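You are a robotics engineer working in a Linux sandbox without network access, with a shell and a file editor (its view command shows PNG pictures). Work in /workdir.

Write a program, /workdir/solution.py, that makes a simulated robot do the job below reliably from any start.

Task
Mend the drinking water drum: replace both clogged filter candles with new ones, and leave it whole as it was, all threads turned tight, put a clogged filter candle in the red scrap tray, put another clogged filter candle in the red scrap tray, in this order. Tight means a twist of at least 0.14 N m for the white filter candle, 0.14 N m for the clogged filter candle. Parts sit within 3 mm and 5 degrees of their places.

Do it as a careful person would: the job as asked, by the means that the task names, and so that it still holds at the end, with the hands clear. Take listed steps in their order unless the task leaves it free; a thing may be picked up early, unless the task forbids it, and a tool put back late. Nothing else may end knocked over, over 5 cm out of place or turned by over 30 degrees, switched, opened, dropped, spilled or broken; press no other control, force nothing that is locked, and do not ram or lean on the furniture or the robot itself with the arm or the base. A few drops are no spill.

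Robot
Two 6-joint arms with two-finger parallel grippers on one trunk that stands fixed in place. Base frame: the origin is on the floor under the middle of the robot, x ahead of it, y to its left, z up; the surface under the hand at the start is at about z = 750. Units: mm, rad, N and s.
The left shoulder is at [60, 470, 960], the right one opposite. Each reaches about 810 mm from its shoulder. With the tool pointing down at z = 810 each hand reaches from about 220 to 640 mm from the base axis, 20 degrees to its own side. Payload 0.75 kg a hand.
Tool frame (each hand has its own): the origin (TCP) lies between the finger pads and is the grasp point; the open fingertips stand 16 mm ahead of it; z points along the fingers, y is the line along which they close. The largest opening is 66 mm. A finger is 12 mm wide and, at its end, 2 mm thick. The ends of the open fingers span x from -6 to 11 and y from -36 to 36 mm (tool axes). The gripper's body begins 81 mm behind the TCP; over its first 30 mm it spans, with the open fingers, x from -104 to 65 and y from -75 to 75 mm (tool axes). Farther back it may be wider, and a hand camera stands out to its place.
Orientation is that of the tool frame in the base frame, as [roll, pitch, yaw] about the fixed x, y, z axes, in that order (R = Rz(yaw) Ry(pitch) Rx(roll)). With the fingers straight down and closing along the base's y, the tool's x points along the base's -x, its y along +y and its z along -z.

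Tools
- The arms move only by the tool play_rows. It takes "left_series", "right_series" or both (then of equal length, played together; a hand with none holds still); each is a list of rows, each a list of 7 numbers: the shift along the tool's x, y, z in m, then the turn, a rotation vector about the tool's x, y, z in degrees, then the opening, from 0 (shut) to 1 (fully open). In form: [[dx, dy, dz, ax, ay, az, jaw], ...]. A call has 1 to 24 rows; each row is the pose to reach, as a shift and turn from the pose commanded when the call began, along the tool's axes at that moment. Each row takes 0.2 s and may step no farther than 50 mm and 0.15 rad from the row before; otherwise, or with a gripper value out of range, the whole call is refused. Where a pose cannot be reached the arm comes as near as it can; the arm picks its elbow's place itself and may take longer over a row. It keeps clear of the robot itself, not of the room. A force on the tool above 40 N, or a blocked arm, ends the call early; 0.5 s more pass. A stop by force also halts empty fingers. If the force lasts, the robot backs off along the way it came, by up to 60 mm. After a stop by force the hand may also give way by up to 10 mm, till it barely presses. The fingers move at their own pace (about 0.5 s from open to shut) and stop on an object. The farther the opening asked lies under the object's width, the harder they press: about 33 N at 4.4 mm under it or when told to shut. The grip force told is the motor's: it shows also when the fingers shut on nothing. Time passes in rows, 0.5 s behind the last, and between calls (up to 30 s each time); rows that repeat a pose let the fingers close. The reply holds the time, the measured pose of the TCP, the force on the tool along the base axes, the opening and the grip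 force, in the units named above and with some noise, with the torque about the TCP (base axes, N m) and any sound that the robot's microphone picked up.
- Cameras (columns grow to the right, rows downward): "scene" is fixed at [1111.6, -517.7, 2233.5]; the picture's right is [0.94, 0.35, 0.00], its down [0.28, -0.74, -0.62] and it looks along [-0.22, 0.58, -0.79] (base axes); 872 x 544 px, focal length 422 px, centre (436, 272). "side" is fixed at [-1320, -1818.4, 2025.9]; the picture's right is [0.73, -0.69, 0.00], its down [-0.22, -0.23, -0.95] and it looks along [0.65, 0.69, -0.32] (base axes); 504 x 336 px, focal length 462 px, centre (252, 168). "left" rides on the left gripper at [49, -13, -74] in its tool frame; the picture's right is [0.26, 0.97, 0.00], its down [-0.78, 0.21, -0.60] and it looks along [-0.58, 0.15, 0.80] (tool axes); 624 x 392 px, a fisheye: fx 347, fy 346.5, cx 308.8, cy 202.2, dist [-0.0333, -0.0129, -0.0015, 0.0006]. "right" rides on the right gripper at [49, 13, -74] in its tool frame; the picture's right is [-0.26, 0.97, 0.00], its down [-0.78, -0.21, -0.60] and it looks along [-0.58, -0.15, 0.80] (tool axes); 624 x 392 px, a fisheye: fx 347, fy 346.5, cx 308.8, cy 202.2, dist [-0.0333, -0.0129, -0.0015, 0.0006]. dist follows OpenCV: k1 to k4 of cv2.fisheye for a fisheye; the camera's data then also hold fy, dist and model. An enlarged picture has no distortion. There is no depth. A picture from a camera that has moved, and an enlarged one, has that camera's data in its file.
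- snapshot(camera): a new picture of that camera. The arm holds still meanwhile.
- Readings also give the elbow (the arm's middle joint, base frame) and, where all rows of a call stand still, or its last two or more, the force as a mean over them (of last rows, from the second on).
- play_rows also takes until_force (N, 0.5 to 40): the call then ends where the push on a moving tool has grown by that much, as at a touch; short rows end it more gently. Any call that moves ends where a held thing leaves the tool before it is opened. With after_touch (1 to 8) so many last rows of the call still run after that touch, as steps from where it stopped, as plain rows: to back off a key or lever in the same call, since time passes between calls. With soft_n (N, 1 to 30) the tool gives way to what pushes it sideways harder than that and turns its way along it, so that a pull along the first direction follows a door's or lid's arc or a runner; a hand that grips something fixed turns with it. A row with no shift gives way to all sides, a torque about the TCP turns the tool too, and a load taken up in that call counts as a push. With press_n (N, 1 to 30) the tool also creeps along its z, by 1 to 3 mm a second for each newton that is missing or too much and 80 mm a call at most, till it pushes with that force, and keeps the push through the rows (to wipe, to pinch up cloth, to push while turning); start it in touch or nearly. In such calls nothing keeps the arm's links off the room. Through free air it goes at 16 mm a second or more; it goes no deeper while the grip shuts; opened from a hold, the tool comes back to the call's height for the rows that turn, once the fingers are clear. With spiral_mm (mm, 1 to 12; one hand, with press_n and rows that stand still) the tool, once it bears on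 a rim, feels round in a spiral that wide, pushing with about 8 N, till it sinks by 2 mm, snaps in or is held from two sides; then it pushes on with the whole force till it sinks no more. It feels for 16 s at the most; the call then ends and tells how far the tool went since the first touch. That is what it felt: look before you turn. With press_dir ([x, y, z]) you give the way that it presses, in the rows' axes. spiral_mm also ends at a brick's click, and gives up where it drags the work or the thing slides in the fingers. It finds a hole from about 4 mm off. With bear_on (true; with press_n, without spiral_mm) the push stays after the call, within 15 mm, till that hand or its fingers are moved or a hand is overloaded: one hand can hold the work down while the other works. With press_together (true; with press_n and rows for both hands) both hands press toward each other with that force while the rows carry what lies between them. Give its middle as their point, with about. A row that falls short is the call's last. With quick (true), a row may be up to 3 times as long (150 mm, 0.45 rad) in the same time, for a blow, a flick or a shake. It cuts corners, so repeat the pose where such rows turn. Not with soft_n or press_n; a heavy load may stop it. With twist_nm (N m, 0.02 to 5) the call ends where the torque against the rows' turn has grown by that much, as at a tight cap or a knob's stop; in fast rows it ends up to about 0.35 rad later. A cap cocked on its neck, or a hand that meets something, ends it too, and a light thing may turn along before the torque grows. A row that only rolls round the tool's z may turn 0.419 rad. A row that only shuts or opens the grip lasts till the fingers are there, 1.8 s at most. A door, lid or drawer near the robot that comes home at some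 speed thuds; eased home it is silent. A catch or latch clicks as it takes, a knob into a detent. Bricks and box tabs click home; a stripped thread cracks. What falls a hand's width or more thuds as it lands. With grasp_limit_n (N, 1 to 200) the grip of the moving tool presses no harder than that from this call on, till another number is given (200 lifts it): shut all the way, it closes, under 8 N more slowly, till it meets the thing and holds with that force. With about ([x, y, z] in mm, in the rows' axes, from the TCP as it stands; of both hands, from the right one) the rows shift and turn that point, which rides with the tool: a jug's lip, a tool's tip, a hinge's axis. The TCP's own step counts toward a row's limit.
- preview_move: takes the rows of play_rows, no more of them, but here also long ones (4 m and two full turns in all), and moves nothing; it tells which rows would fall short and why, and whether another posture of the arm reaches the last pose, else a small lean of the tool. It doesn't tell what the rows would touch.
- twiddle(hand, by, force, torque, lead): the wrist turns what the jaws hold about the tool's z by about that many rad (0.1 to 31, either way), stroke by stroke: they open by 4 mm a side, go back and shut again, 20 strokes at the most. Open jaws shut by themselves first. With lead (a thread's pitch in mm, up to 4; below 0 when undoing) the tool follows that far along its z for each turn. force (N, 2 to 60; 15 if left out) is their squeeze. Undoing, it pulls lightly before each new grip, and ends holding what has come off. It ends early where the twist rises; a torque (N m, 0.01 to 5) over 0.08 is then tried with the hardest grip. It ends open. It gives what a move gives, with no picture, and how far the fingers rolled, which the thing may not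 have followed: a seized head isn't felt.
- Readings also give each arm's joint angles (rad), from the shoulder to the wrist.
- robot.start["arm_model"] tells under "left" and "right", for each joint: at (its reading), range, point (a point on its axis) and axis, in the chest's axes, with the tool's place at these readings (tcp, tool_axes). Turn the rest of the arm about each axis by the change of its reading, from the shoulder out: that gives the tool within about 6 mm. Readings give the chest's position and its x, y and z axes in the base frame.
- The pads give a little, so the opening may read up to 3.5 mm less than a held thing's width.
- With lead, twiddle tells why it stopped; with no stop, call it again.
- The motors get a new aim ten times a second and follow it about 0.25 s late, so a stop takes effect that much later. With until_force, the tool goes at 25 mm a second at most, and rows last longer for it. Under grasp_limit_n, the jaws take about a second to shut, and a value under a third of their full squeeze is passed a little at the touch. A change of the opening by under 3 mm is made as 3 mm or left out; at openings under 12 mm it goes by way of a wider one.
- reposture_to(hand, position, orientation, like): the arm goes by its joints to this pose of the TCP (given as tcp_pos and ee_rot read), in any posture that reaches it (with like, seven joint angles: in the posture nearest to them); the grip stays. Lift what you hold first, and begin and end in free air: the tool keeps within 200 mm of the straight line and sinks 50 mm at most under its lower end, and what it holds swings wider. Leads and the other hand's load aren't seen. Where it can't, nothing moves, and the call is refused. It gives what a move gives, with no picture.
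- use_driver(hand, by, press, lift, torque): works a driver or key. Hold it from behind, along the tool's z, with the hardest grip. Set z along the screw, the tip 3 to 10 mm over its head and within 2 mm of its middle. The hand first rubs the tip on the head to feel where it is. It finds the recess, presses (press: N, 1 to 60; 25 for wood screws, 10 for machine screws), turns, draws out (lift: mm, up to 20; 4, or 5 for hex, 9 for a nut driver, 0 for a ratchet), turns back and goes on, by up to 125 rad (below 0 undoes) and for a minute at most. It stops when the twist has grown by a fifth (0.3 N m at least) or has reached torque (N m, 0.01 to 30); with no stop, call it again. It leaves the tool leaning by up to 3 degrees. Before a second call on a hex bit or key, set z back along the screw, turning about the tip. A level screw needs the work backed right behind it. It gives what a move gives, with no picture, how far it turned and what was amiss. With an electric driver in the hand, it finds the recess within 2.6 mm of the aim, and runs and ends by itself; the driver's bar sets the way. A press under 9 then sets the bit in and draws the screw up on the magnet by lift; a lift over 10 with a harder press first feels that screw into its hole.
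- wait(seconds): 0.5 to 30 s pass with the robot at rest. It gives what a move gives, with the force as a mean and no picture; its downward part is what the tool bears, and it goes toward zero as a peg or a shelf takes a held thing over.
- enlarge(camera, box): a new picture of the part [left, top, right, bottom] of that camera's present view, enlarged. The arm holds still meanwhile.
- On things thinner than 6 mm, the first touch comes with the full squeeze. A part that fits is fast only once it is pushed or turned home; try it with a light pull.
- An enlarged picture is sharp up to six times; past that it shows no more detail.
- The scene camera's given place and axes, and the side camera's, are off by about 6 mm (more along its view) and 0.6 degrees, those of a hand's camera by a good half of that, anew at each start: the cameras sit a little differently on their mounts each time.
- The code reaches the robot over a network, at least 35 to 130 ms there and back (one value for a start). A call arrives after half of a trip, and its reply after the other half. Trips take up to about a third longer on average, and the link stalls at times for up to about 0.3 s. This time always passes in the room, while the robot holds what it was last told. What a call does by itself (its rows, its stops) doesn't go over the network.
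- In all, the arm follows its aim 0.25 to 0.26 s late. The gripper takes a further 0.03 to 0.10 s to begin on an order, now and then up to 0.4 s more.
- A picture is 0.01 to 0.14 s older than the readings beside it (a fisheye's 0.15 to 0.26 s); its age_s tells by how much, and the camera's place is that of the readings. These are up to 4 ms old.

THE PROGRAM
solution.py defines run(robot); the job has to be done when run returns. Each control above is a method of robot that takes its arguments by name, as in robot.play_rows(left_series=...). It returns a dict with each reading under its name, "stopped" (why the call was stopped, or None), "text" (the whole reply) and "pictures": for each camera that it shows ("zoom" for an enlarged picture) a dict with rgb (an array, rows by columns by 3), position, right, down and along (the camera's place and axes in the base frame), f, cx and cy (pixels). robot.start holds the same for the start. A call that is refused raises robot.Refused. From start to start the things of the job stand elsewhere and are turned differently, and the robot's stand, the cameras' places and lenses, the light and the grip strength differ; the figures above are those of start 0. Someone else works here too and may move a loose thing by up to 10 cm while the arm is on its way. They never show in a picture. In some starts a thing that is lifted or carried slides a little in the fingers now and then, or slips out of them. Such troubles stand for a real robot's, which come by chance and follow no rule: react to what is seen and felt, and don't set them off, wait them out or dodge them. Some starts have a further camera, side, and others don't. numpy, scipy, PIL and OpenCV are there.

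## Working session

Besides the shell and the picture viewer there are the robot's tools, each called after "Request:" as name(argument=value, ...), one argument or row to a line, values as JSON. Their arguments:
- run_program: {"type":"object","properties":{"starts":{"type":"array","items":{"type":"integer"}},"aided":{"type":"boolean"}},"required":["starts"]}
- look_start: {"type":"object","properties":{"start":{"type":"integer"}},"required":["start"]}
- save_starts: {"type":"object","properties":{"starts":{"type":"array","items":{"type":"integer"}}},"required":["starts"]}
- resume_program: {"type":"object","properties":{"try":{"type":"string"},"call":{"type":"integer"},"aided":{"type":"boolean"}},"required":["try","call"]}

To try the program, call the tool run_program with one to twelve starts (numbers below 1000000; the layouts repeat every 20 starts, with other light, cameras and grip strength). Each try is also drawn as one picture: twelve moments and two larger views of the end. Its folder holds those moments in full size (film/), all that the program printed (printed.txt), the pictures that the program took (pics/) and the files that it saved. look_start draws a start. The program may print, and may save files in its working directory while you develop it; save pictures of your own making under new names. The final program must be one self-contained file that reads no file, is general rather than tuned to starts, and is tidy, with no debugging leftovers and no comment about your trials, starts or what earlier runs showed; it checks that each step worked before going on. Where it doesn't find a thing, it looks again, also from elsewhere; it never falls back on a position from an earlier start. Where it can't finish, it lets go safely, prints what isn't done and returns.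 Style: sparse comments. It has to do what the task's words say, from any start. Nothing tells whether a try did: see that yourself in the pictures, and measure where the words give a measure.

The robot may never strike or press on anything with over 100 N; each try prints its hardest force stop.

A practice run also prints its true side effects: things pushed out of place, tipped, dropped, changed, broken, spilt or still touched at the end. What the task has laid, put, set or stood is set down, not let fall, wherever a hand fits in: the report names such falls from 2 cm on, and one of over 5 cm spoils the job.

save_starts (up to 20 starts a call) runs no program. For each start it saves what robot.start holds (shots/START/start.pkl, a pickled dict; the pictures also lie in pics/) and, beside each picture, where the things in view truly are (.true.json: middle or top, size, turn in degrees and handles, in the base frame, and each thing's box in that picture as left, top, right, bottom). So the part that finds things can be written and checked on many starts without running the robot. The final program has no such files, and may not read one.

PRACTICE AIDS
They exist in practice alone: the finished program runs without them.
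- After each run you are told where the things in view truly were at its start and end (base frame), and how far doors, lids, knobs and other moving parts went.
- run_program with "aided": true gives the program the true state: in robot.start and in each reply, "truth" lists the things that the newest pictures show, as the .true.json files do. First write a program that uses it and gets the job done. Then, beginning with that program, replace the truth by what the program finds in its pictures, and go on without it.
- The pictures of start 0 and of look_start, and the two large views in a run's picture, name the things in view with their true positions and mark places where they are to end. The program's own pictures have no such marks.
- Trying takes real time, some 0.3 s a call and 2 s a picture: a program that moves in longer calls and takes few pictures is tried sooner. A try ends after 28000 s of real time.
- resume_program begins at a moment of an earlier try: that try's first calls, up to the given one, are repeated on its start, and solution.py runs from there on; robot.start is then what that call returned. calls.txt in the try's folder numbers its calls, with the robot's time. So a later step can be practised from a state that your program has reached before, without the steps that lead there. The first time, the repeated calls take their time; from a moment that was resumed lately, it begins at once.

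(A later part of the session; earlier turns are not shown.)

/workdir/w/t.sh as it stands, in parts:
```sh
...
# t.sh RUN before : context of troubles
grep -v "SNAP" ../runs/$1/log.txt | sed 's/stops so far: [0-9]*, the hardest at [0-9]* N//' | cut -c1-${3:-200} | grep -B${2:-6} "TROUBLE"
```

Request:
run_program(
  starts=[0,1,11,12,19,6],
  aided=true,
)

```text
start 0: the program ran to its end; ended at 483 s after 207 calls; force stops 0; side effects: wf drum was pushed out of place; picture: runs/019_start0/film.png
truly, at the start (base frame, mm): drum lid middle [430.0, 250.0, 930.0], turned -90.0 degrees; white filter candle middle [335.0, -195.0, 826.0], turned -90.0 degrees; white filter candle middle [335.0, -285.0, 826.0], turned -90.0 degrees; scrap top [473.0, -235.0, 763.0], turned -90.0 degrees; filter drum middle [430.0, 250.0, 838.0], turned -90.0 degrees; red scrap tray middle [473.0, -235.0, 786.0], turned -90.0 degrees; filter board middle [565.0, 50.0, 762.0], turned -90.0 degrees
truly, at the end (base frame, mm): drum lid middle [624.0, 408.0, 780.0], turned -91.0 degrees; white filter candle middle [335.0, -195.0, 826.0], turned -90.0 degrees; white filter candle middle [335.0, -285.0, 826.0], turned -90.0 degrees; clogged filter candle middle [403.0, 108.0, 849.0], turned 90.0 degrees; clogged filter candle middle [403.0, 208.0, 856.0], turned -79.0 degrees; scrap top [473.0, -235.0, 763.0], turned -90.0 degrees
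Trouble: the clogged candle slipped out of the left hand.
Trouble: the clogged candle is not free of its thread.
Trouble: the drum was not seen at its place.
Trouble: the drum was not seen at its place.
Trouble: the drum was not seen at its place.
Not done: lay it aside; screw a new candle tight into the far socket; unscrew the near clogged candle; lay it aside; screw a new candle tight into the near socket; put the lid back; put a clogged candle in the tray; put the other one in the tray; take the hands clear

start 1: the program ran to its end; ended at 528 s after 233 calls; force stops 0; side effects: wf drum was pushed out of place; picture: runs/019_start1/film.png
truly, at the start (base frame, mm): drum lid middle [430.0, 150.0, 930.0], turned -90.0 degrees; white filter candle middle [335.0, -295.0, 826.0], turned -90.0 degrees; white filter candle middle [335.0, -385.0, 826.0], turned -90.0 degrees; scrap top [473.0, -335.0, 763.0], turned -90.0 degrees; red scrap tray middle [473.0, -335.0, 786.0], turned -90.0 degrees; filter drum middle [430.0, 150.0, 838.0], turned -90.0 degrees; filter board middle [565.0, -50.0, 762.0], turned -90.0 degrees
truly, at the end (base frame, mm): drum lid middle [622.0, 314.0, 780.0], turned -90.0 degrees; white filter candle middle [335.0, -295.0, 826.0], turned -90.0 degrees; white filter candle middle [335.0, -385.0, 826.0], turned -90.0 degrees; clogged filter candle middle [383.0, 12.0, 850.0], turned 43.0 degrees; clogged filter candle middle [395.0, 112.0, 856.0], turned -86.0 degrees; scrap top [473.0, -335.0, 763.0], turned -90.0 degrees
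Trouble: the clogged candle slipped out of the left hand.
Trouble: the clogged candle is not free of its thread.
Trouble: the drum was not seen at its place.
Trouble: the clogged candle is not free of its thread.
Trouble: the clogged candle is not free of its thread.
Not done: lay it aside; screw a new candle tight into the far socket; unscrew the near clogged candle; lay it aside; screw a new candle tight into the near socket; put the lid back; put a clogged candle in the tray; put the other one in the tray; take the hands clear

start 11: the program ran to its end; ended at 676 s after 230 calls; force stops 0; side effects: wf drum was pushed out of place; picture: runs/019_start11/film.png
truly, at the start (base frame, mm): drum lid middle [480.0, 200.0, 930.0], turned -90.0 degrees; white filter candle middle [385.0, -245.0, 826.0], turned -90.0 degrees; white filter candle middle [385.0, -335.0, 826.0], turned -90.0 degrees; scrap top [523.0, -285.0, 763.0], turned -90.0 degrees; filter drum middle [480.0, 200.0, 838.0], turned -90.0 degrees; red scrap tray middle [523.0, -285.0, 786.0], turned -90.0 degrees; filter board middle [615.0, 0.0, 762.0], turned -90.0 degrees
truly, at the end (base frame, mm): drum lid middle [652.0, 382.0, 780.0], turned -90.0 degrees; white filter candle middle [385.0, -245.0, 826.0], turned -90.0 degrees; white filter candle middle [385.0, -335.0, 826.0], turned -90.0 degrees; clogged filter candle middle [420.0, 77.0, 849.0], turned 58.0 degrees; clogged filter candle middle [408.0, 128.0, 806.0], turned 96.0 degrees; scrap top [523.0, -285.0, 763.0], turned -90.0 degrees
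Trouble: the clogged candle slipped out of the left hand.
Trouble: the clogged candle is not free of its thread.
Trouble: the drum was not seen at its place.
Trouble: the drum cannot be found.
Trouble: the drum cannot be found.
Not done: lay it aside; screw a new candle tight into the far socket; unscrew the near clogged candle; lay it aside; screw a new candle tight into the near socket; put the lid back; put a clogged candle in the tray; put the other one in the tray; take the hands clear

start 12: the program ran to its end; ended at 512 s after 223 calls; force stops 0; side effects: wf drum was pushed out of place; picture: runs/019_start12/film.png
truly, at the start (base frame, mm): drum lid middle [530.0, 300.0, 930.0], turned -90.0 degrees; white filter candle middle [435.0, -145.0, 826.0], turned -90.0 degrees; white filter candle middle [435.0, -235.0, 826.0], turned -90.0 degrees; scrap top [573.0, -185.0, 763.0], turned -90.0 degrees; red scrap tray middle [573.0, -185.0, 786.0], turned -90.0 degrees
truly, at the end (base frame, mm): drum lid middle [711.0, 483.0, 780.0], turned -92.0 degrees; white filter candle middle [435.0, -145.0, 826.0], turned -90.0 degrees; white filter candle middle [435.0, -235.0, 826.0], turned -90.0 degrees; clogged filter candle middle [512.0, 158.0, 849.0], turned 90.0 degrees; clogged filter candle middle [512.0, 258.0, 856.0], turned -83.0 degrees; scrap top [573.0, -185.0, 763.0], turned -90.0 degrees
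Trouble: the clogged candle slipped out of the left hand.
Trouble: the clogged candle is not free of its thread.
Trouble: the drum was not seen at its place.
Trouble: the drum was not seen at its place.
Trouble: the drum was not seen at its place.
Not done: lay it aside; screw a new candle tight into the far socket; unscrew the near clogged candle; lay it aside; screw a new candle tight into the near socket; put the lid back; put a clogged candle in the tray; put the other one in the tray; take the hands clear

start 19: the program ran to its end; ended at 531 s after 231 calls; force stops 0; side effects: wf drum was pushed out of place; clogged filter candle was let fall 5 cm into its place; picture: runs/019_start19/film.png
truly, at the start (base frame, mm): drum lid middle [530.0, 350.0, 930.0], turned -90.0 degrees; white filter candle middle [435.0, -95.0, 826.0], turned -90.0 degrees; white filter candle middle [435.0, -185.0, 826.0], turned -90.0 degrees; scrap top [573.0, -135.0, 763.0], turned -90.0 degrees; red scrap tray middle [573.0, -135.0, 786.0], turned -90.0 degrees
truly, at the end (base frame, mm): drum lid middle [717.0, 532.0, 780.0], turned -90.0 degrees; white filter candle middle [435.0, -95.0, 826.0], turned -90.0 degrees; white filter candle middle [435.0, -185.0, 826.0], turned -90.0 degrees; clogged filter candle middle [452.0, 223.0, 849.0], turned 61.0 degrees; clogged filter candle middle [436.0, 287.0, 806.0], turned -70.0 degrees; scrap top [573.0, -135.0, 763.0], turned -90.0 degrees
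Trouble: the clogged candle slipped out of the left hand.
Trouble: the clogged candle is not free of its thread.
Trouble: the drum was not seen at its place.
Trouble: the drum has moved.
Trouble: the drum was not seen at its place.
Not done: lay it aside; screw a new candle tight into the far socket; unscrew the near clogged candle; lay it aside; screw a new candle tight into the near socket; put the lid back; put a clogged candle in the tray; put the other one in the tray; take the hands clear

start 6: the program ran to its end; ended at 530 s after 249 calls; force stops 0; side effects: wf drum was pushed out of place; picture: runs/019_start6/film.png
truly, at the start (base frame, mm): drum lid middle [430.0, 200.0, 930.0], turned -90.0 degrees; white filter candle middle [335.0, -245.0, 826.0], turned -90.0 degrees; white filter candle middle [335.0, -335.0, 826.0], turned -90.0 degrees; scrap top [473.0, -285.0, 763.0], turned -90.0 degrees; filter drum middle [430.0, 200.0, 838.0], turned -90.0 degrees; filter board middle [565.0, 0.0, 762.0], turned -90.0 degrees; red scrap tray middle [473.0, -285.0, 786.0], turned -90.0 degrees
truly, at the end (base frame, mm): drum lid middle [602.0, 383.0, 780.0], turned -90.0 degrees; white filter candle middle [335.0, -245.0, 826.0], turned -90.0 degrees; white filter candle middle [335.0, -335.0, 826.0], turned -90.0 degrees; clogged filter candle middle [387.0, 53.0, 849.0], turned -115.0 degrees; clogged filter candle middle [396.0, 153.0, 856.0], turned -80.0 degrees; scrap top [473.0, -285.0, 763.0], turned -90.0 degrees
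Trouble: the clogged candle slipped out of the left hand.
Trouble: the clogged candle is not free of its thread.
Trouble: the drum was not seen at its place.
Trouble: the drum was not seen at its place.
Trouble: the clogged candle is not free of its thread.
Not done: lay it aside; screw a new candle tight into the far socket; unscrew the near clogged candle; lay it aside; screw a new candle tight into the near socket; put the lid back; put a clogged candle in the tray; put the other one in the tray; take the hands clear
```

```bash
cd /workdir && for s in 0 6; do echo "=========== $s"; awk '/DROP/{f=1} f' runs/019_start$s/log.txt | sed 's/stops so far: [0-9]*, the hardest at [0-9]* N//; s/drum\[[^ ]* whit[^ ]* whit[^ ]*//; s/filt\[[^ ]*//' | cut -c1-250 | head -75; done
```

```text
=========== 0
   DROP [0.3 0.4 0. ]
     plan [ 0.63  0.32  1.19 -0.    1.64  2.08] [426. 207. 889.] [-0.    0.01 -1.  ]
#146 t339.2 _drop.move l 8 [424.2, 204.4, 939.9] q [ 0.64  0.37  1.47 -0.02  1.31  2.06] F [1.9, -1.0, 2.7] tw -0.03 w 46.1
#147 t340.3 _drop.move l 2 [426.9, 208.2, 939.1] q [ 0.63  0.37  1.48 -0.02  1.31  2.06] F [10.6, -8.1, -2.4] tw 0.0 w 46.1
#148 t341.3 _drop.move l 2 [425.6, 207.2, 940.5] q [ 0.63  0.36  1.48 -0.01  1.31  2.06] F [13.7, -9.8, -3.5] tw 0.02 w 46.1
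#149 SNAP l _drop.see  clog[428,305,849]y-90t0 clog[425,206,899]y103t0 DRUM[428,255,838]y-90t0 
     track drum 0.89/231 [428.2 257.8 839.3] tilt 0.2 yaw 89.3 err [0.2 2.8 1.3] moved [0.6 1.2 1.3] 
     track clogged0 0.76/131 [425.6 208.3 901. ] tilt 0.3 err [0.6 2.3 2. ] moved [-3.3 -2.2  0.5] 
#150 t343.0 _drop.grip l 2 [425.6, 207.3, 942.0] q [ 0.63  0.36  1.48 -0.01  1.31  2.07] F [7.7, -6.2, -4.0] tw -0.01 w 56.9
!! TROUBLE the clogged candle slipped out of the left hand ['lay_aside', '_drop', 'check_loads']
== lay_aside ['clogged0'] try 1 t343.0
     plan [ 0.63  0.43  1.1   0.    1.85 -0.26] [ 410.  217. 1025.] [-0.2   0.14 -0.97]
#151 t350.1 look_at.go l 24 [410.5, 213.1, 1021.9] q [ 0.64  0.43  1.11 -0.01  1.82 -0.16] F [-12.5, 9.8, -4.6] tw -0.02 w 56.9
#152 t351.7 look_at.go l 5 [408.0, 213.6, 1027.5] q [ 0.64  0.43  1.09 -0.01  1.85 -0.3 ] F [-12.9, 9.1, -5.8] tw -0.08 w 56.9
#153 SNAP l seek.look_at  clog[428,305,849]y-90t0 clog[428,205,856]y103t0 DRUM[428,255,838]y-90t0 
     find clogged0 0.58/71 [429.6 211.  856.2] tilt 0.5 err [1.6 6.  0.2]
     track clogged0 0.58/71 [429.6 211.  856.2] tilt 0.5 err [1.6 6.  0.2] moved [ 0.  0. -0.] 
     gauge [4.2 5.8]
     plan [ 0.62  0.34  1.39 -0.    1.41 -2.92] [428. 208. 896.] [ 0. -0. -1.]
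#154 t358.8 close_on.grip l 2 [408.3, 213.1, 1027.8] q [ 0.64  0.43  1.09 -0.01  1.85 -0.3 ] F [-7.1, 4.2, -4.1] tw 0.0 w 65.9
#155 t364.4 close_on.go l 24 [422.6, 206.4, 992.8] q [ 0.63  0.36  1.31 -0.01  1.53 -2.24] F [14.3, -10.2, 3.0] tw -0.03 w 65.9
#156 t367.3 close_on.go l 11 [426.7, 205.8, 979.7] q [ 0.63  0.33  1.4  -0.01  1.41 -2.96] F [14.5, -11.2, 2.7] tw -0.02 w 65.9
#157 SNAP l close_on.see  clog[428,305,849]y-90t0 clog[428,205,856]y103t0 DRUM[428,255,838]y-90t0 
     track drum 0.84/369 [428.  258.6 839. ] tilt 0.2 yaw 90.7 err [-0.   3.6  1. ] moved [-0.5  0.4  1. ] 
#158 t369.1 close_on.move l 4 [428.6, 208.2, 943.1] q [ 0.63  0.36  1.47 -0.02  1.3  -2.91] F [2.0, -1.9, 3.6] tw 0.01 w 65.9
#159 SNAP l close_on.see  clog[428,305,849]y-90t0 clog[428,205,856]y103t0 DRUM[428,255,838]y-90t0 
     track drum 0.88/340 [427.5 256.5 838.9] tilt 0.2 yaw 89.6 err [-0.5  1.5  0.9] moved [-0.3 -1.7  0.9] 
#160 t370.5 close_on.move l 2 [426.0, 204.8, 941.3] q [ 0.63  0.36  1.48 -0.    1.3  -2.96] F [-3.2, 2.5, 2.4] tw 0.0 w 65.9
#161 SNAP l close_on.see  clog[428,305,849]y-90t0 clog[428,205,856]y103t0 DRUM[428,255,838]y-90t0 
     track drum 0.89/336 [428.  258.5 839.1] tilt 0.3 yaw 90.7 err [0.  3.5 1.1] moved [0.2 1.6 1.1] 
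#162 t372.8 close_on.move l 6 [427.5, 205.8, 899.4] q [ 0.63  0.41  1.54 -0.02  1.19 -2.92] F [2.7, -1.1, 5.1] tw -0.0 w 65.9
#163 t373.9 close_on.move l 2 [428.0, 206.5, 896.5] q [ 0.63  0.41  1.55 -0.02  1.17 -2.91] F [12.3, -8.0, -1.1] tw -0.0 w 65.9
#164 t375.1 close_on.grip l 2 [427.5, 205.9, 896.5] q [ 0.63  0.41  1.55 -0.02  1.17 -2.91] F [11.9, -8.5, 0.9] tw 0.02 w 45.7
#165 t376.1 turn.press l 2 [427.7, 206.1, 896.2] q [ 0.63  0.41  1.56 -0.02  1.16 -2.91] F [9.3, -8.5, 17.6] tw -0.02 w 45.7
#166 t377.1 turn.roll l 2 [427.1, 206.3, 896.2] q [ 0.64  0.41  1.56 -0.03  1.17 -2.46] F [2.2, -1.5, 14.2] tw 0.67 w 45.7
     turn True undone 26.08
#167 t378.2 turn.press l 2 [427.1, 206.3, 896.2] q [ 0.64  0.41  1.56 -0.03  1.17 -2.46] F [10.0, -7.2, 16.1] tw 0.67 w 45.7
#168 t383.3 turn.roll l 16 [424.4, 207.4, 895.9] q [ 0.64  0.41  1.57 -0.03  1.17 -0.17] F [-2.7, 3.0, 13.4] tw 0.89 w 45.7
     turn False undone 28.37
#169 t385.0 take_out.move l 5 [423.2, 208.3, 912.5] q [ 0.64  0.39  1.54 -0.03  1.23 -0.11] F [0.6, -0.9, -10.0] tw 0.06 w 45.7
#170 SNAP l fetch.take_out  clog[379,120,849]y66t0 clog[422,210,872]y-99t0 DRUM[400,166,838]y66t0 
     track drum 0.09/191 [423.8 256.4 836.9] tilt 0.2 yaw 91.8 err [23.8 90.4 -1.1] moved [-4.  -2.2 -1.1] UNSURE
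#171 t387.4 take_out.move l 5 [422.9, 208.7, 895.9] q [ 0.63  0.4   1.57 -0.02  1.18 -0.18] F [4.5, -2.9, 16.1] tw -0.01 w 45.7
!! TROUBLE the clogged candle is not free of its thread ['lay_aside', 'fetch', 'take_out']
#172 t388.5 release.press l 2 [423.0, 208.7, 896.0] q [ 0.63  0.4   1.57 -0.02  1.18 -0.19] F [2.2, -4.1, 3.3] tw 0.0 w 45.7
#173 t389.7 release.grip l 2 [425.1, 208.0, 895.9] q [ 0.63  0.4   1.57 -0.02  1.17 -0.19] F [5.5, -3.3, 0.9] tw 0.02 w 57.6
#174 t391.9 release.move l 8 [422.9, 208.6, 965.3] q [ 0.63  0.33  1.44 -0.02  1.37 -0.19] F [1.4, 0.4, -6.8] tw 0.01 w 57.6
== lay_aside ['clogged0'] try 2 t391.9
     plan [ 0.62  0.34  1.39  0.    1.41 -2.92] [428. 208. 896.] [ 0. -0. -1.]
#175 t393.4 close_on.grip l 2 [423.1, 208.4, 967.0] q [ 0.63  0.33  1.44 -0.02  1.37 -0.19] F [5.1, -4.0, -3.4] tw -0.02 w 65.5
#176 t399.1 close_on.go l 24 [427.0, 206.8, 973.6] q [ 0.63  0.33  1.41 -0.01  1.4  -2.  ] F [-13.1, 9.9, -3.9] tw -0.04 w 65.5
#177 t402.3 close_on.go l 13 [429.1, 206.2, 976.2] q [ 0.62  0.34  1.39 -0.01  1.41 -2.96] F [-1.2, -0.1, 2.1] tw -0.04 w 65.5
#178 SNAP l close_on.see  clog[381,119,849]y66t0 clog[422,210,856]y-103t0 DRUM[401,165,838]y66t0 
     track drum 0.27/363 [421.9 263.  838.9] tilt 0.1 yaw 90.7 err [20.9 98.   0.9] moved [-5.8  4.5  0.9] UNSURE
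!! TROUBLE the drum was not seen at its place ['lay_aside', 'fetch', 'take_out', 'wrapped', 'turn', 'grip_socket', 'close_on', 'see']
== lay_aside ['clogged0'] try 3 t402.3
     plan [0.35 0.11 1.38 0.33 1.61 1.06] [ 414.  273. 1087.] [-0.08 -0.32 -0.94]
#179 t410.8 look_at.go l 24 [424.7, 236.7, 1023.8] q [ 0.51  0.23  1.39  0.13  1.49 -1.25] F [7.8, -5.1, -1.1] tw 0.02 w 65.5
#180 t416.2 look_at.go l 24 [413.8, 268.1, 1081.5] q [0.37 0.12 1.38 0.3  1.6  0.77] F [0.1, -1.8, -6.6] tw 0.04 w 65.5
#181 t418.5 look_at.go l 8 [411.2, 271.5, 1090.6] q [0.35 0.1  1.37 0.33 1.61 1.04] F [9.9, -3.8, 1.1] tw -0.0 w 65.5
#182 SNAP l seek.look_at  clog[381,119,849]y66t0 clog[422,210,856]y-103t0 DRUM[401,165,838]y66t0
     find drum None
     plan [ 0.63  0.13  1.34 -0.    1.67  0.74] [ 382.  238. 1081.] [ 0.  0. -1.]
#183 t429.7 look_at.go l 9 [380.8, 235.3, 1081.2] q [ 0.64  0.13  1.34 -0.01  1.67  0.7 ] F [-9.3, 8.4, -6.0] tw 0.01 w 65.5
#184 SNAP l seek.look_at  clog[381,119,849]y66t0 clog[422,210,856]y-103t0 DRUM[401,165,838]y66t0
     find drum 0.75/261 [401.  166.4 838.5] tilt 0.6 yaw 64.0 err [0.  1.4 0.5]
     track drum 0.75/259 [401.3 166.3 838.3] tilt 0.4 yaw 63.7 err [0.3 1.3 0.3] moved [-0.   0.1  0.3] 
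     plan [ 0.62  0.33  1.45 -0.    1.37  0.  ] [424. 211. 890.] [ 0. -0. -1.]
#185 t437.6 close_on.go l 11 [424.8, 212.5, 965.9] q [ 0.62  0.33  1.45 -0.02  1.37 -0.04] F [0.5, -1.1, 4.0] tw -0.03 w 65.5
#186 SNAP l close_on.see  clog[381,119,849]y66t0 clog[422,210,856]y-103t0 DRUM[401,165,838]y66t0 
     track drum 0.55/346 [402.4 166.3 838.9] tilt 1.5 yaw 64.7 err [1.4 1.3 0.9] moved [ 2.4 -1.4  0.9] 
#187 t439.9 close_on.move l 3 [426.3, 208.6, 936.7] q [ 0.62  0.37  1.48 -0.01  1.31 -0.  ] F [2.2, -0.8, 5.7] tw 0.08 w 65.5
#188 SNAP l close_on.see  clog[381,119,849]y66t0 clog[422,210,856]y-103t0 DRUM[401,165,838]y66t0 
     track drum 0.44/355 [403.2 168.5 838.8] tilt 2.1 yaw 63.4 err [2.2 3.5 0.8] moved [0.1 0.7 0.8] UNSURE
!! TROUBLE the drum was not seen at its place ['lay_aside', 'fetch', 'take_out', 'wrapped', 'turn', 'grip_socket', 'bring_near', 'slide', 'close_on', 'see']
=========== 6
   DROP [-0.1  0.3  0. ]
     plan [ 0.69  0.42  1.03 -0.    1.69  1.98] [428. 168. 889.] [ 0. -0. -1.]
#156 t337.3 _drop.move l 8 [427.3, 162.5, 945.5] q [0.68 0.43 1.34 0.05 1.34 1.99] F [2.4, -1.9, 4.3] tw 0.04 w 45.9
#157 t338.3 _drop.move l 2 [426.9, 161.1, 942.1] q [0.68 0.44 1.34 0.05 1.33 1.99] F [2.1, -2.8, 3.1] tw 0.1 w 45.9
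#158 SNAP l _drop.see  clog[428,262,849]y-90t0 clog[429,160,899]y106t1 DRUM[428,212,838]y-90t0 
     track drum 0.85/242 [426.  218.7 839.1] tilt 0.3 yaw 89.8 err [-2.   6.7  1.1] moved [0.5 0.9 1.1] 
     track clogged0 0.72/132 [426.7 167.3 900.3] tilt 0.2 err [-2.3  7.3  1.3] moved [ 1.7 -0.8 -0.1] 
#159 t339.9 _drop.grip l 2 [426.7, 160.9, 941.7] q [0.68 0.44 1.35 0.06 1.33 1.99] F [-5.1, 3.1, 1.3] tw 0.07 w 57.8
!! TROUBLE the clogged candle slipped out of the left hand ['lay_aside', '_drop', 'check_loads']
== lay_aside ['clogged0'] try 1 t339.9
     plan [0.66 0.54 0.92 0.12 1.9  0.24] [ 409.  169. 1025.] [-0.24  0.05 -0.97]
#160 t346.6 look_at.go l 21 [408.0, 162.9, 1026.2] q [0.65 0.53 0.93 0.18 1.87 0.22] F [-16.8, 12.3, -7.6] tw -0.02 w 57.8
#161 SNAP l seek.look_at  clog[428,262,849]y-89t0 clog[429,162,856]y107t0 DRUM[428,212,838]y-89t0 
     find clogged0 None
     plan [0.59 0.17 1.51 0.29 1.28 1.46] [ 399.  176. 1024.] [ 0.   -0.33 -0.94]
#162 t357.1 look_at.go l 19 [400.4, 170.3, 1032.5] q [0.58 0.16 1.51 0.35 1.26 1.47] F [14.2, -10.1, 3.9] tw 0.02 w 57.8
#163 SNAP l seek.look_at  clog[428,262,849]y-89t0 clog[429,162,856]y107t0 DRUM[428,212,838]y-89t0 
     find clogged0 None
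     plan [ 0.45 -0.22  1.75 -0.    1.61  0.42] [ 325.  342. 1078.] [ 0.  0. -1.]
#164 t362.4 look_at.go l 14 [324.1, 334.1, 1080.8] q [ 0.44 -0.22  1.75  0.05  1.59  0.41] F [11.5, -7.5, 5.2] tw -0.03 w 57.8
#165 SNAP l seek.look_at  clog[428,262,849]y-89t0 clog[429,162,856]y107t0 DRUM[428,212,838]y-89t0
     find clogged0 None
     plan [ 0.52  0.42  1.15  0.53  1.59 -0.28] [ 418.  147. 1038.] [-0.27 -0.43 -0.86]
#166 t367.1 look_at.go l 14 [420.9, 137.2, 1045.2] q [ 0.52  0.42  1.15  0.59  1.57 -0.3 ] F [-16.3, 10.0, -7.3] tw -0.02 w 57.8
#167 SNAP l seek.look_at  clog[428,262,849]y-89t0 clog[429,162,856]y107t0 DRUM[428,212,838]y-89t0 
     find clogged0 0.68/74 [426.9 169.2 855.9] tilt 0.4 err [-2.1  7.2 -0.1]
     track clogged0 0.68/74 [426.9 169.2 856. ] tilt 0.4 err [-2.1  7.2  0. ] moved [-0.   0.   0.1] 
     gauge [1.1 6.1]
     plan [ 0.69  0.42  1.26 -0.    1.46 -2.95] [426. 168. 896.] [ 0. -0. -1.]
#168 t375.4 close_on.grip l 2 [420.8, 135.9, 1046.2] q [ 0.52  0.42  1.14  0.59  1.57 -0.3 ] F [-15.8, 8.5, -5.4] tw -0.07 w 66.0
#169 t381.0 close_on.go l 24 [421.8, 153.7, 993.1] q [ 0.62  0.42  1.22  0.23  1.49 -2.06] F [11.8, -7.7, 4.1] tw -0.03 w 66.0
#170 t384.5 close_on.go l 14 [425.7, 163.0, 976.1] q [ 0.68  0.42  1.26  0.05  1.45 -2.97] F [5.9, -3.9, -1.1] tw 0.02 w 66.0
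#171 SNAP l close_on.see  clog[428,262,849]y-89t0 clog[429,162,856]y107t0 DRUM[428,212,838]y-89t0 
     track drum 0.86/381 [423.3 217.8 838.9] tilt 0.3 yaw 91.5 err [-4.7  5.8  0.9] moved [-2.3 -0.5  0.9] 
#172 t386.3 close_on.move l 4 [421.1, 159.6, 943.5] q [ 0.68  0.43  1.35  0.07  1.34 -2.9 ] F [2.7, -1.6, 6.5] tw 0.05 w 66.0
#173 SNAP l close_on.see  clog[428,262,849]y-89t0 clog[429,162,856]y107t0 DRUM[428,212,838]y-89t0 
     track drum 0.90/343 [426.2 219.2 839.1] tilt 0.3 yaw 90.2 err [-1.8  7.2  1.1] moved [2.4 0.9 1.1] 
#174 t387.7 close_on.move l 2 [423.0, 162.5, 941.3] q [ 0.68  0.44  1.36  0.05  1.34 -2.96] F [-4.5, 3.6, 3.0] tw -0.09 w 66.0
#175 SNAP l close_on.see  clog[428,262,849]y-89t0 clog[429,162,856]y107t0 DRUM[428,212,838]y-89t0 
     track drum 0.89/338 [423.7 217.5 838.9] tilt 0.2 yaw 91.6 err [-4.3  5.5  0.9] moved [-2.2 -1.2  0.9] 
#176 t389.8 close_on.move l 6 [425.7, 162.3, 897.2] q [ 0.68  0.49  1.43  0.05  1.22 -2.91] F [1.9, -1.3, 5.3] tw 0.01 w 66.0
#177 t390.8 close_on.move l 2 [423.0, 161.5, 895.1] q [ 0.68  0.49  1.44  0.07  1.21 -2.91] F [15.1, -11.4, -1.2] tw 0.02 w 66.0
#178 t391.7 close_on.move l 2 [425.1, 162.3, 900.7] q [ 0.68  0.48  1.43  0.05  1.22 -2.9 ] F [-1.4, -0.5, -6.9] tw -0.03 w 66.0
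#179 t392.7 close_on.move l 2 [425.5, 160.6, 899.8] q [ 0.68  0.48  1.43  0.06  1.22 -2.92] F [2.8, -1.2, 4.7] tw 0.01 w 66.0
#180 t394.4 close_on.grip l 2 [425.8, 160.7, 899.6] q [ 0.68  0.48  1.43  0.06  1.21 -2.93] F [2.9, -1.2, 9.9] tw 0.03 w 46.2
#181 t395.3 turn.press l 2 [425.8, 160.7, 899.4] q [ 0.68  0.48  1.43  0.06  1.21 -2.93] F [1.0, -0.7, 13.9] tw 0.02 w 46.2
#182 t396.3 turn.roll l 2 [424.0, 159.5, 898.1] q [ 0.68  0.48  1.43  0.06  1.21 -2.47] F [0.0, 0.1, 11.0] tw 0.63 w 45.9
     turn True undone 26.09
#183 t397.2 turn.press l 2 [424.0, 159.5, 898.1] q [ 0.68  0.48  1.43  0.06  1.21 -2.47] F [7.5, -3.9, 14.7] tw 0.61 w 45.6
#184 t401.9 turn.roll l 16 [423.4, 159.0, 897.6] q [ 0.68  0.48  1.43  0.06  1.21 -0.18] F [7.0, -5.5, 14.7] tw 0.75 w 45.9
     turn True undone 28.38
#185 t403.4 take_out.move l 5 [424.4, 158.2, 914.6] q [ 0.68  0.47  1.39  0.06  1.27 -0.13] F [-0.7, -0.5, -10.2] tw 0.06 w 45.9
#186 SNAP l fetch.take_out  clog[368,80,849]y55t0 clog[426,160,872]y-106t1 DRUM[396,122,838]y55t0 
     track drum 0.07/173 [422.8 214.6 837.2] tilt 0.4 yaw 91.7 err [26.8 92.6 -0.8] moved [-0.9 -2.5 -0.8] UNSURE
#187 t405.7 take_out.move l 5 [424.3, 160.4, 898.0] q [ 0.68  0.48  1.43  0.06  1.22 -0.21] F [6.9, -5.6, 14.8] tw -0.02 w 45.9
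!! TROUBLE the clogged candle is not free of its thread ['lay_aside', 'fetch', 'take_out']
#188 t406.6 release.press l 2 [424.6, 160.3, 898.2] q [ 0.68  0.48  1.43  0.06  1.21 -0.21] F [-6.8, 5.7, 0.0] tw 0.05 w 45.9
#189 t407.8 release.grip l 2 [427.2, 159.8, 898.4] q [ 0.68  0.48  1.43  0.05  1.2  -0.21] F [-2.8, 2.0, -0.7] tw 0.01 w 57.8
#190 t410.2 release.move l 9 [428.1, 159.7, 967.8] q [ 0.68  0.43  1.28  0.04  1.4  -0.21] F [0.3, -0.5, -7.9] tw 0.0 w 57.8
== lay_aside ['clogged0'] try 2 t410.2
     plan [ 0.69  0.04  1.9  -0.    0.79 -2.95] [425. 168. 896.] [ 0. -0. -1.]
#191 t411.5 close_on.grip l 2 [428.5, 159.7, 969.1] q [ 0.68  0.43  1.28  0.04  1.41 -0.21] F [-1.4, 0.5, -8.1] tw -0.03 w 66.0
#192 t417.0 close_on.go l 24 [405.4, 180.3, 974.8] q [ 0.67  0.13  1.74  0.07  0.93 -2.28] F [12.1, -11.3, 0.6] tw -0.03 w 66.0
#193 t419.8 close_on.go l 11 [395.0, 192.3, 975.4] q [ 0.67  0.02  1.9   0.06  0.77 -2.97] F [12.4, -9.4, 0.6] tw -0.11 w 66.0
#194 SNAP l close_on.see  clog[369,80,849]y55t0 clog[426,162,856]y-110t0 DRUM[398,121,838]y55t0 
     track drum 0.27/326 [421.9 217.7 837.7] tilt 0.3 yaw 90.9 err [23.9 96.7 -0.3] moved [-1.8  0.3 -0.3] UNSURE
!! TROUBLE the drum was not seen at its place ['lay_aside', 'fetch', 'take_out', 'wrapped', 'turn', 'grip_socket', 'close_on', 'see']
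== lay_aside ['clogged0'] try 3 t419.8
     plan [ 0.78  0.17  1.3  -0.34  1.63 -1.59] [ 402.  225. 1088.] [ 0.26  0.21 -0.94]
#195 t427.9 look_at.go l 17 [401.7, 219.4, 1084.7] q [ 0.76  0.17  1.3  -0.28  1.61 -1.58] F [-8.7, 8.2, -7.3] tw 0.02 w 66.0
#196 SNAP l seek.look_at  clog[369,80,849]y55t0 clog[426,162,856]y-110t0 DRUM[398,121,838]y55t0
     find drum 0.72/378 [393.2 126.7 839. ] tilt 0.2 yaw 54.3 err [-4.8  5.7  1. ]
     track drum 0.71/378 [393.3 126.8 838.9] tilt 0.2 yaw 54.0 err [-4.7  5.8  0.9] moved [ 0.  -0.   0.9] 
     plan [ 0.7   0.23  1.61  0.    1.09 -0.  ] [422. 167. 890.] [ 0.16 -0.13 -0.98]
#197 t443.0 close_on.go l 24 [408.8, 169.8, 966.0] q [0.69 0.23 1.61 0.06 1.07 0.01] F [1.6, -2.6, 4.9] tw 0.08 w 66.0
```

```bash
cd /workdir && for s in 0 1 2 5 6 7 10 11 12 19; do echo "=========== $s"; awk '/DROP/{f=1} f' runs/017_start$s/log.txt | sed 's/stops so far: [0-9]*, the hardest at [0-9]* N//; s/drum\[[^ ]* //; s/whit[^ ]* //g; s/filt\[[^ ]*//' | grep -m9 -B1 "turn.press\|turn.roll\|fetch.take_out\|gauge\|_drop.see\|take_out.move" | grep -v "track\|^--\|close_on\|_drop.move" | cut -c1-190 | head -9; done
```

```text
=========== 0
#150 SNAP l _drop.see clog[425,309,849]y-91t0 clog[421,208,900]y100t0 DRUM[424,259,838]y-91t0 
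     gauge [0.5 6.4]
#169 t387.9 turn.press l 2 [422.3, 208.3, 898.7] q [ 0.63  0.39  1.58 -0.01  1.17 -2.93] F [-1.4, 3.8, 9.1] tw -0.02 w 45.7
#170 t391.2 turn.roll l 13 [423.0, 209.5, 898.8] q [ 0.63  0.39  1.58 -0.01  1.17  2.06] F [-5.8, 5.4, 11.2] tw 0.08 w 45.7
     turn True undone 30.12
#171 t392.6 take_out.move l 4 [420.6, 207.8, 909.1] q [ 0.63  0.38  1.56 -0.01  1.2   2.07] F [0.7, 0.9, -10.5] tw 0.01 w 45.7
#172 t393.9 take_out.move l 3 [423.2, 209.4, 914.3] q [ 0.63  0.37  1.55 -0.01  1.21  2.04] F [1.2, -0.9, -11.0] tw -0.06 w 45.7
#173 SNAP l fetch.take_out clog[425,309,849]y-91t0 clog[423,209,871]y25t0 DRUM[424,259,838]y-91t0 
     plan [0.62 0.31 1.21 0.   1.63 2.06] [423. 210. 890.] [-0. -0. -1.]
=========== 1
#151 SNAP l _drop.see clog[430,200,849]y-90t0 clog[431,102,901]y99t0 DRUM[430,150,838]y-90t0 
     gauge [3.9 4.8]
#167 t379.2 turn.press l 2 [429.7, 102.3, 897.5] q [ 0.78  0.67  1.11  0.02  1.39 -2.96] F [12.9, -12.5, 20.2] tw 0.01 w 46.1
#168 t382.5 turn.roll l 13 [428.4, 102.1, 896.6] q [0.78 0.67 1.11 0.02 1.39 1.99] F [3.9, -4.8, 13.6] tw 0.64 w 45.7
     turn True undone 30.09
#169 t383.9 take_out.move l 4 [427.8, 101.9, 903.6] q [0.78 0.67 1.09 0.02 1.42 2.03] F [-6.5, 5.9, -8.6] tw 0.04 w 45.6
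#170 t385.1 take_out.move l 3 [427.5, 102.3, 907.9] q [0.78 0.67 1.08 0.02 1.44 1.96] F [-2.4, 2.1, -10.4] tw -0.0 w 45.6
#171 t386.1 take_out.move l 2 [428.3, 102.0, 910.6] q [0.78 0.66 1.08 0.02 1.43 1.99] F [19.4, -19.3, -1.2] tw 0.06 w 45.6
#172 SNAP l fetch.take_out clog[525,112,849]y-173t0 clog[429,100,869]y14t1 DRUM[475,106,838]y-173t0 
=========== 2
#141 SNAP l _drop.see clog[522,303,849]y-92t0 clog[518,201,899]y96t1 DRUM[520,253,838]y-92t0 
     gauge [2.2 5.1]
#163 t378.5 turn.press l 2 [516.9, 202.3, 893.9] q [ 0.55  0.68  1.11 -0.06  1.35 -2.96] F [18.7, -11.2, 16.6] tw -0.02 w 46.2
#164 t381.7 turn.roll l 13 [515.7, 203.2, 892.9] q [ 0.55  0.68  1.11 -0.06  1.35  2.  ] F [9.5, -6.1, 14.7] tw 0.67 w 46.2
     turn True undone 30.08
#165 t383.1 take_out.move l 4 [514.0, 204.7, 903.8] q [ 0.55  0.67  1.09 -0.06  1.39  2.04] F [-3.2, 2.1, -10.6] tw 0.0 w 46.2
#166 t384.1 take_out.move l 2 [516.4, 203.6, 907.9] q [ 0.55  0.67  1.08 -0.06  1.39  1.98] F [-4.2, 2.0, -11.6] tw -0.02 w 46.2
#167 SNAP l fetch.take_out clog[610,220,849]y-172t0 clog[516,204,870]y15t0 DRUM[561,213,838]y-172t0 
#168 t386.2 take_out.move l 4 [514.4, 204.6, 893.1] q [ 0.55  0.68  1.11 -0.06  1.36  1.97] F [14.8, -8.9, 12.6] tw 0.02 w 46.2
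=========== 5
#141 SNAP l _drop.see clog[476,403,849]y-92t0 clog[468,300,899]y99t0 DRUM[475,353,838]y-92t0 
     gauge [18.8 -2. ]
=========== 6
#154 SNAP l _drop.see clog[425,261,849]y-91t0 clog[422,160,900]y101t1 DRUM[423,211,838]y-91t0 
     gauge [4.7 3.2]
#173 t403.9 turn.press l 2 [418.2, 162.5, 899.7] q [ 0.69  0.46  1.46  0.06  1.21 -2.93] F [4.6, -4.3, 16.6] tw 0.08 w 45.9
#174 t407.1 turn.roll l 13 [418.4, 164.3, 898.1] q [0.68 0.46 1.46 0.06 1.2  2.01] F [2.8, -2.5, 11.5] tw 0.83 w 45.9
     turn True undone 30.08
#175 t408.5 take_out.move l 4 [415.6, 166.8, 906.0] q [0.68 0.45 1.46 0.06 1.23 2.06] F [1.6, -2.9, -9.6] tw 0.06 w 45.9
#176 t409.6 take_out.move l 3 [417.8, 163.7, 914.2] q [0.68 0.45 1.44 0.06 1.25 1.98] F [0.6, 0.3, -10.8] tw -0.06 w 45.9
#177 SNAP l fetch.take_out clog[517,171,849]y-177t0 clog[419,161,871]y14t1 DRUM[467,168,838]y-177t0 
#178 t411.8 take_out.move l 4 [414.9, 166.4, 898.4] q [0.69 0.46 1.47 0.06 1.21 1.98] F [4.6, -1.2, 7.7] tw -0.01 w 45.9
=========== 7
#138 SNAP l _drop.see clog[426,403,849]y-91t0 clog[422,302,899]y97t0 DRUM[425,354,838]y-91t0 
     gauge [4.6 6.2]
#158 t372.7 turn.press l 2 [423.6, 304.1, 897.3] q [ 0.44  0.24  1.82 -0.03  1.06 -2.91] F [3.3, -2.3, 13.4] tw 0.01 w 46.3
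#159 t375.9 turn.roll l 13 [422.1, 306.9, 895.4] q [ 0.44  0.24  1.82 -0.03  1.06  2.04] F [3.4, -1.4, 12.5] tw 0.72 w 45.8
     turn True undone 30.08
#160 t377.3 take_out.move l 4 [419.1, 308.0, 902.3] q [ 0.44  0.23  1.81 -0.03  1.1   2.08] F [-1.3, -0.2, -12.1] tw 0.05 w 45.8
#161 t378.5 take_out.move l 3 [420.4, 307.1, 909.8] q [ 0.44  0.22  1.8  -0.03  1.11  2.01] F [-1.2, -0.3, -11.4] tw -0.07 w 45.8
#162 SNAP l fetch.take_out clog[518,312,849]y-178t0 clog[420,308,870]y10t0 DRUM[468,310,838]y-178t0 
#163 t380.6 take_out.move l 4 [419.7, 307.1, 895.5] q [ 0.44  0.24  1.82 -0.03  1.07  2.01] F [3.6, -2.7, 13.4] tw -0.11 w 45.8
=========== 10
#159 SNAP l _drop.see clog[500,229,849]y-91t0 clog[497,130,900]y105t1 DRUM[498,179,838]y-91t0 
     gauge [1.9 6.4]
#175 t403.3 turn.press l 2 [498.3, 131.9, 896.6] q [ 0.66  0.81  0.85 -0.    1.5  -2.92] F [12.5, -8.9, 16.5] tw -0.02 w 46.1 
#176 t406.5 turn.roll l 13 [497.5, 131.7, 896.3] q [ 0.66  0.81  0.85 -0.    1.5   2.06] F [-10.3, 7.1, 8.0] tw 0.06 w 46.1 
     turn True undone 30.12
#177 t407.9 take_out.move l 4 [496.3, 132.5, 905.1] q [ 0.66  0.81  0.82 -0.    1.54  2.08] F [-4.0, 2.5, -10.3] tw 0.03 w 46.1 
#178 t409.2 take_out.move l 3 [497.1, 131.7, 911.2] q [ 0.66  0.81  0.81 -0.    1.55  2.04] F [3.0, -3.5, -7.7] tw 0.0 w 46.1 
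#179 SNAP l fetch.take_out clog[500,229,849]y-91t0 clog[497,130,870]y29t0 DRUM[498,179,838]y-91t0 
     plan [0.66 0.5  0.93 0.   1.5  2.03] [499. 129. 890.] [ 0. -0. -1.]
=========== 11
#153 SNAP l _drop.see clog[477,251,849]y-91t0 clog[476,148,899]y96t1 DRUM[476,201,838]y-91t0 
     gauge [4.5 6. ]
#178 t413.6 turn.press l 2 [473.2, 152.1, 899.3] q [ 0.66  0.65  1.14 -0.01  1.36 -2.94] F [14.6, -11.2, 14.5] tw 0.0 w 46.0
#179 t416.9 turn.roll l 13 [474.5, 151.9, 899.1] q [ 0.66  0.65  1.13 -0.01  1.36  2.05] F [2.0, 0.3, 13.8] tw 0.07 w 46.0
     turn True undone 30.12
#180 t418.2 take_out.move l 4 [473.5, 152.6, 907.6] q [ 0.66  0.65  1.1  -0.01  1.41  2.06] F [14.9, -10.0, -4.2] tw 0.01 w 46.0
#181 t419.4 take_out.move l 3 [474.4, 151.5, 910.9] q [ 0.66  0.65  1.1  -0.01  1.4   2.02] F [3.8, -3.4, -7.6] tw -0.02 w 46.0
#182 t420.4 take_out.move l 2 [475.3, 150.7, 915.8] q [ 0.66  0.64  1.1  -0.01  1.4   2.05] F [6.3, -4.9, -6.7] tw 0.07 w 46.0
#183 SNAP l fetch.take_out clog[477,251,849]y-91t0 clog[475,149,872]y19t0 DRUM[475,201,838]y-91t0 
=========== 12
#146 SNAP l _drop.see clog[530,349,849]y-90t0 clog[529,252,899]y95t0 DRUM[529,299,838]y-90t0 
     gauge [6.6 6.9]
#165 t377.3 turn.press l 2 [528.6, 246.5, 897.4] q [ 0.45  0.63  1.18 -0.02  1.32 -2.96] F [2.4, -1.6, 13.5] tw -0.04 w 46.4
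#166 t380.5 turn.roll l 13 [528.9, 246.4, 897.4] q [ 0.45  0.63  1.18 -0.01  1.32  2.03] F [5.9, -1.4, 11.5] tw -0.01 w 46.4
     turn True undone 30.12
#167 t381.9 take_out.move l 4 [528.0, 247.4, 908.4] q [ 0.45  0.63  1.14 -0.02  1.38  2.04] F [-5.5, 2.9, -9.4] tw -0.01 w 46.4
#168 t382.9 take_out.move l 2 [529.2, 246.1, 909.2] q [ 0.45  0.63  1.14 -0.02  1.37  2.01] F [24.0, -11.0, -2.2] tw -0.05 w 46.4
#169 t384.0 take_out.move l 2 [527.9, 246.0, 913.1] q [ 0.45  0.61  1.15 -0.01  1.36  2.  ] F [23.5, -12.5, -1.3] tw -0.01 w 46.4
#170 SNAP l fetch.take_out clog[529,349,849]y-91t0 clog[528,248,871]y18t0 DRUM[528,299,838]y-91t0 
=========== 19
#146 SNAP l _drop.see clog[528,401,849]y-91t0 clog[531,302,902]y102t1 DRUM[528,351,838]y-91t0 
     gauge [ 4.3 16.8]
```

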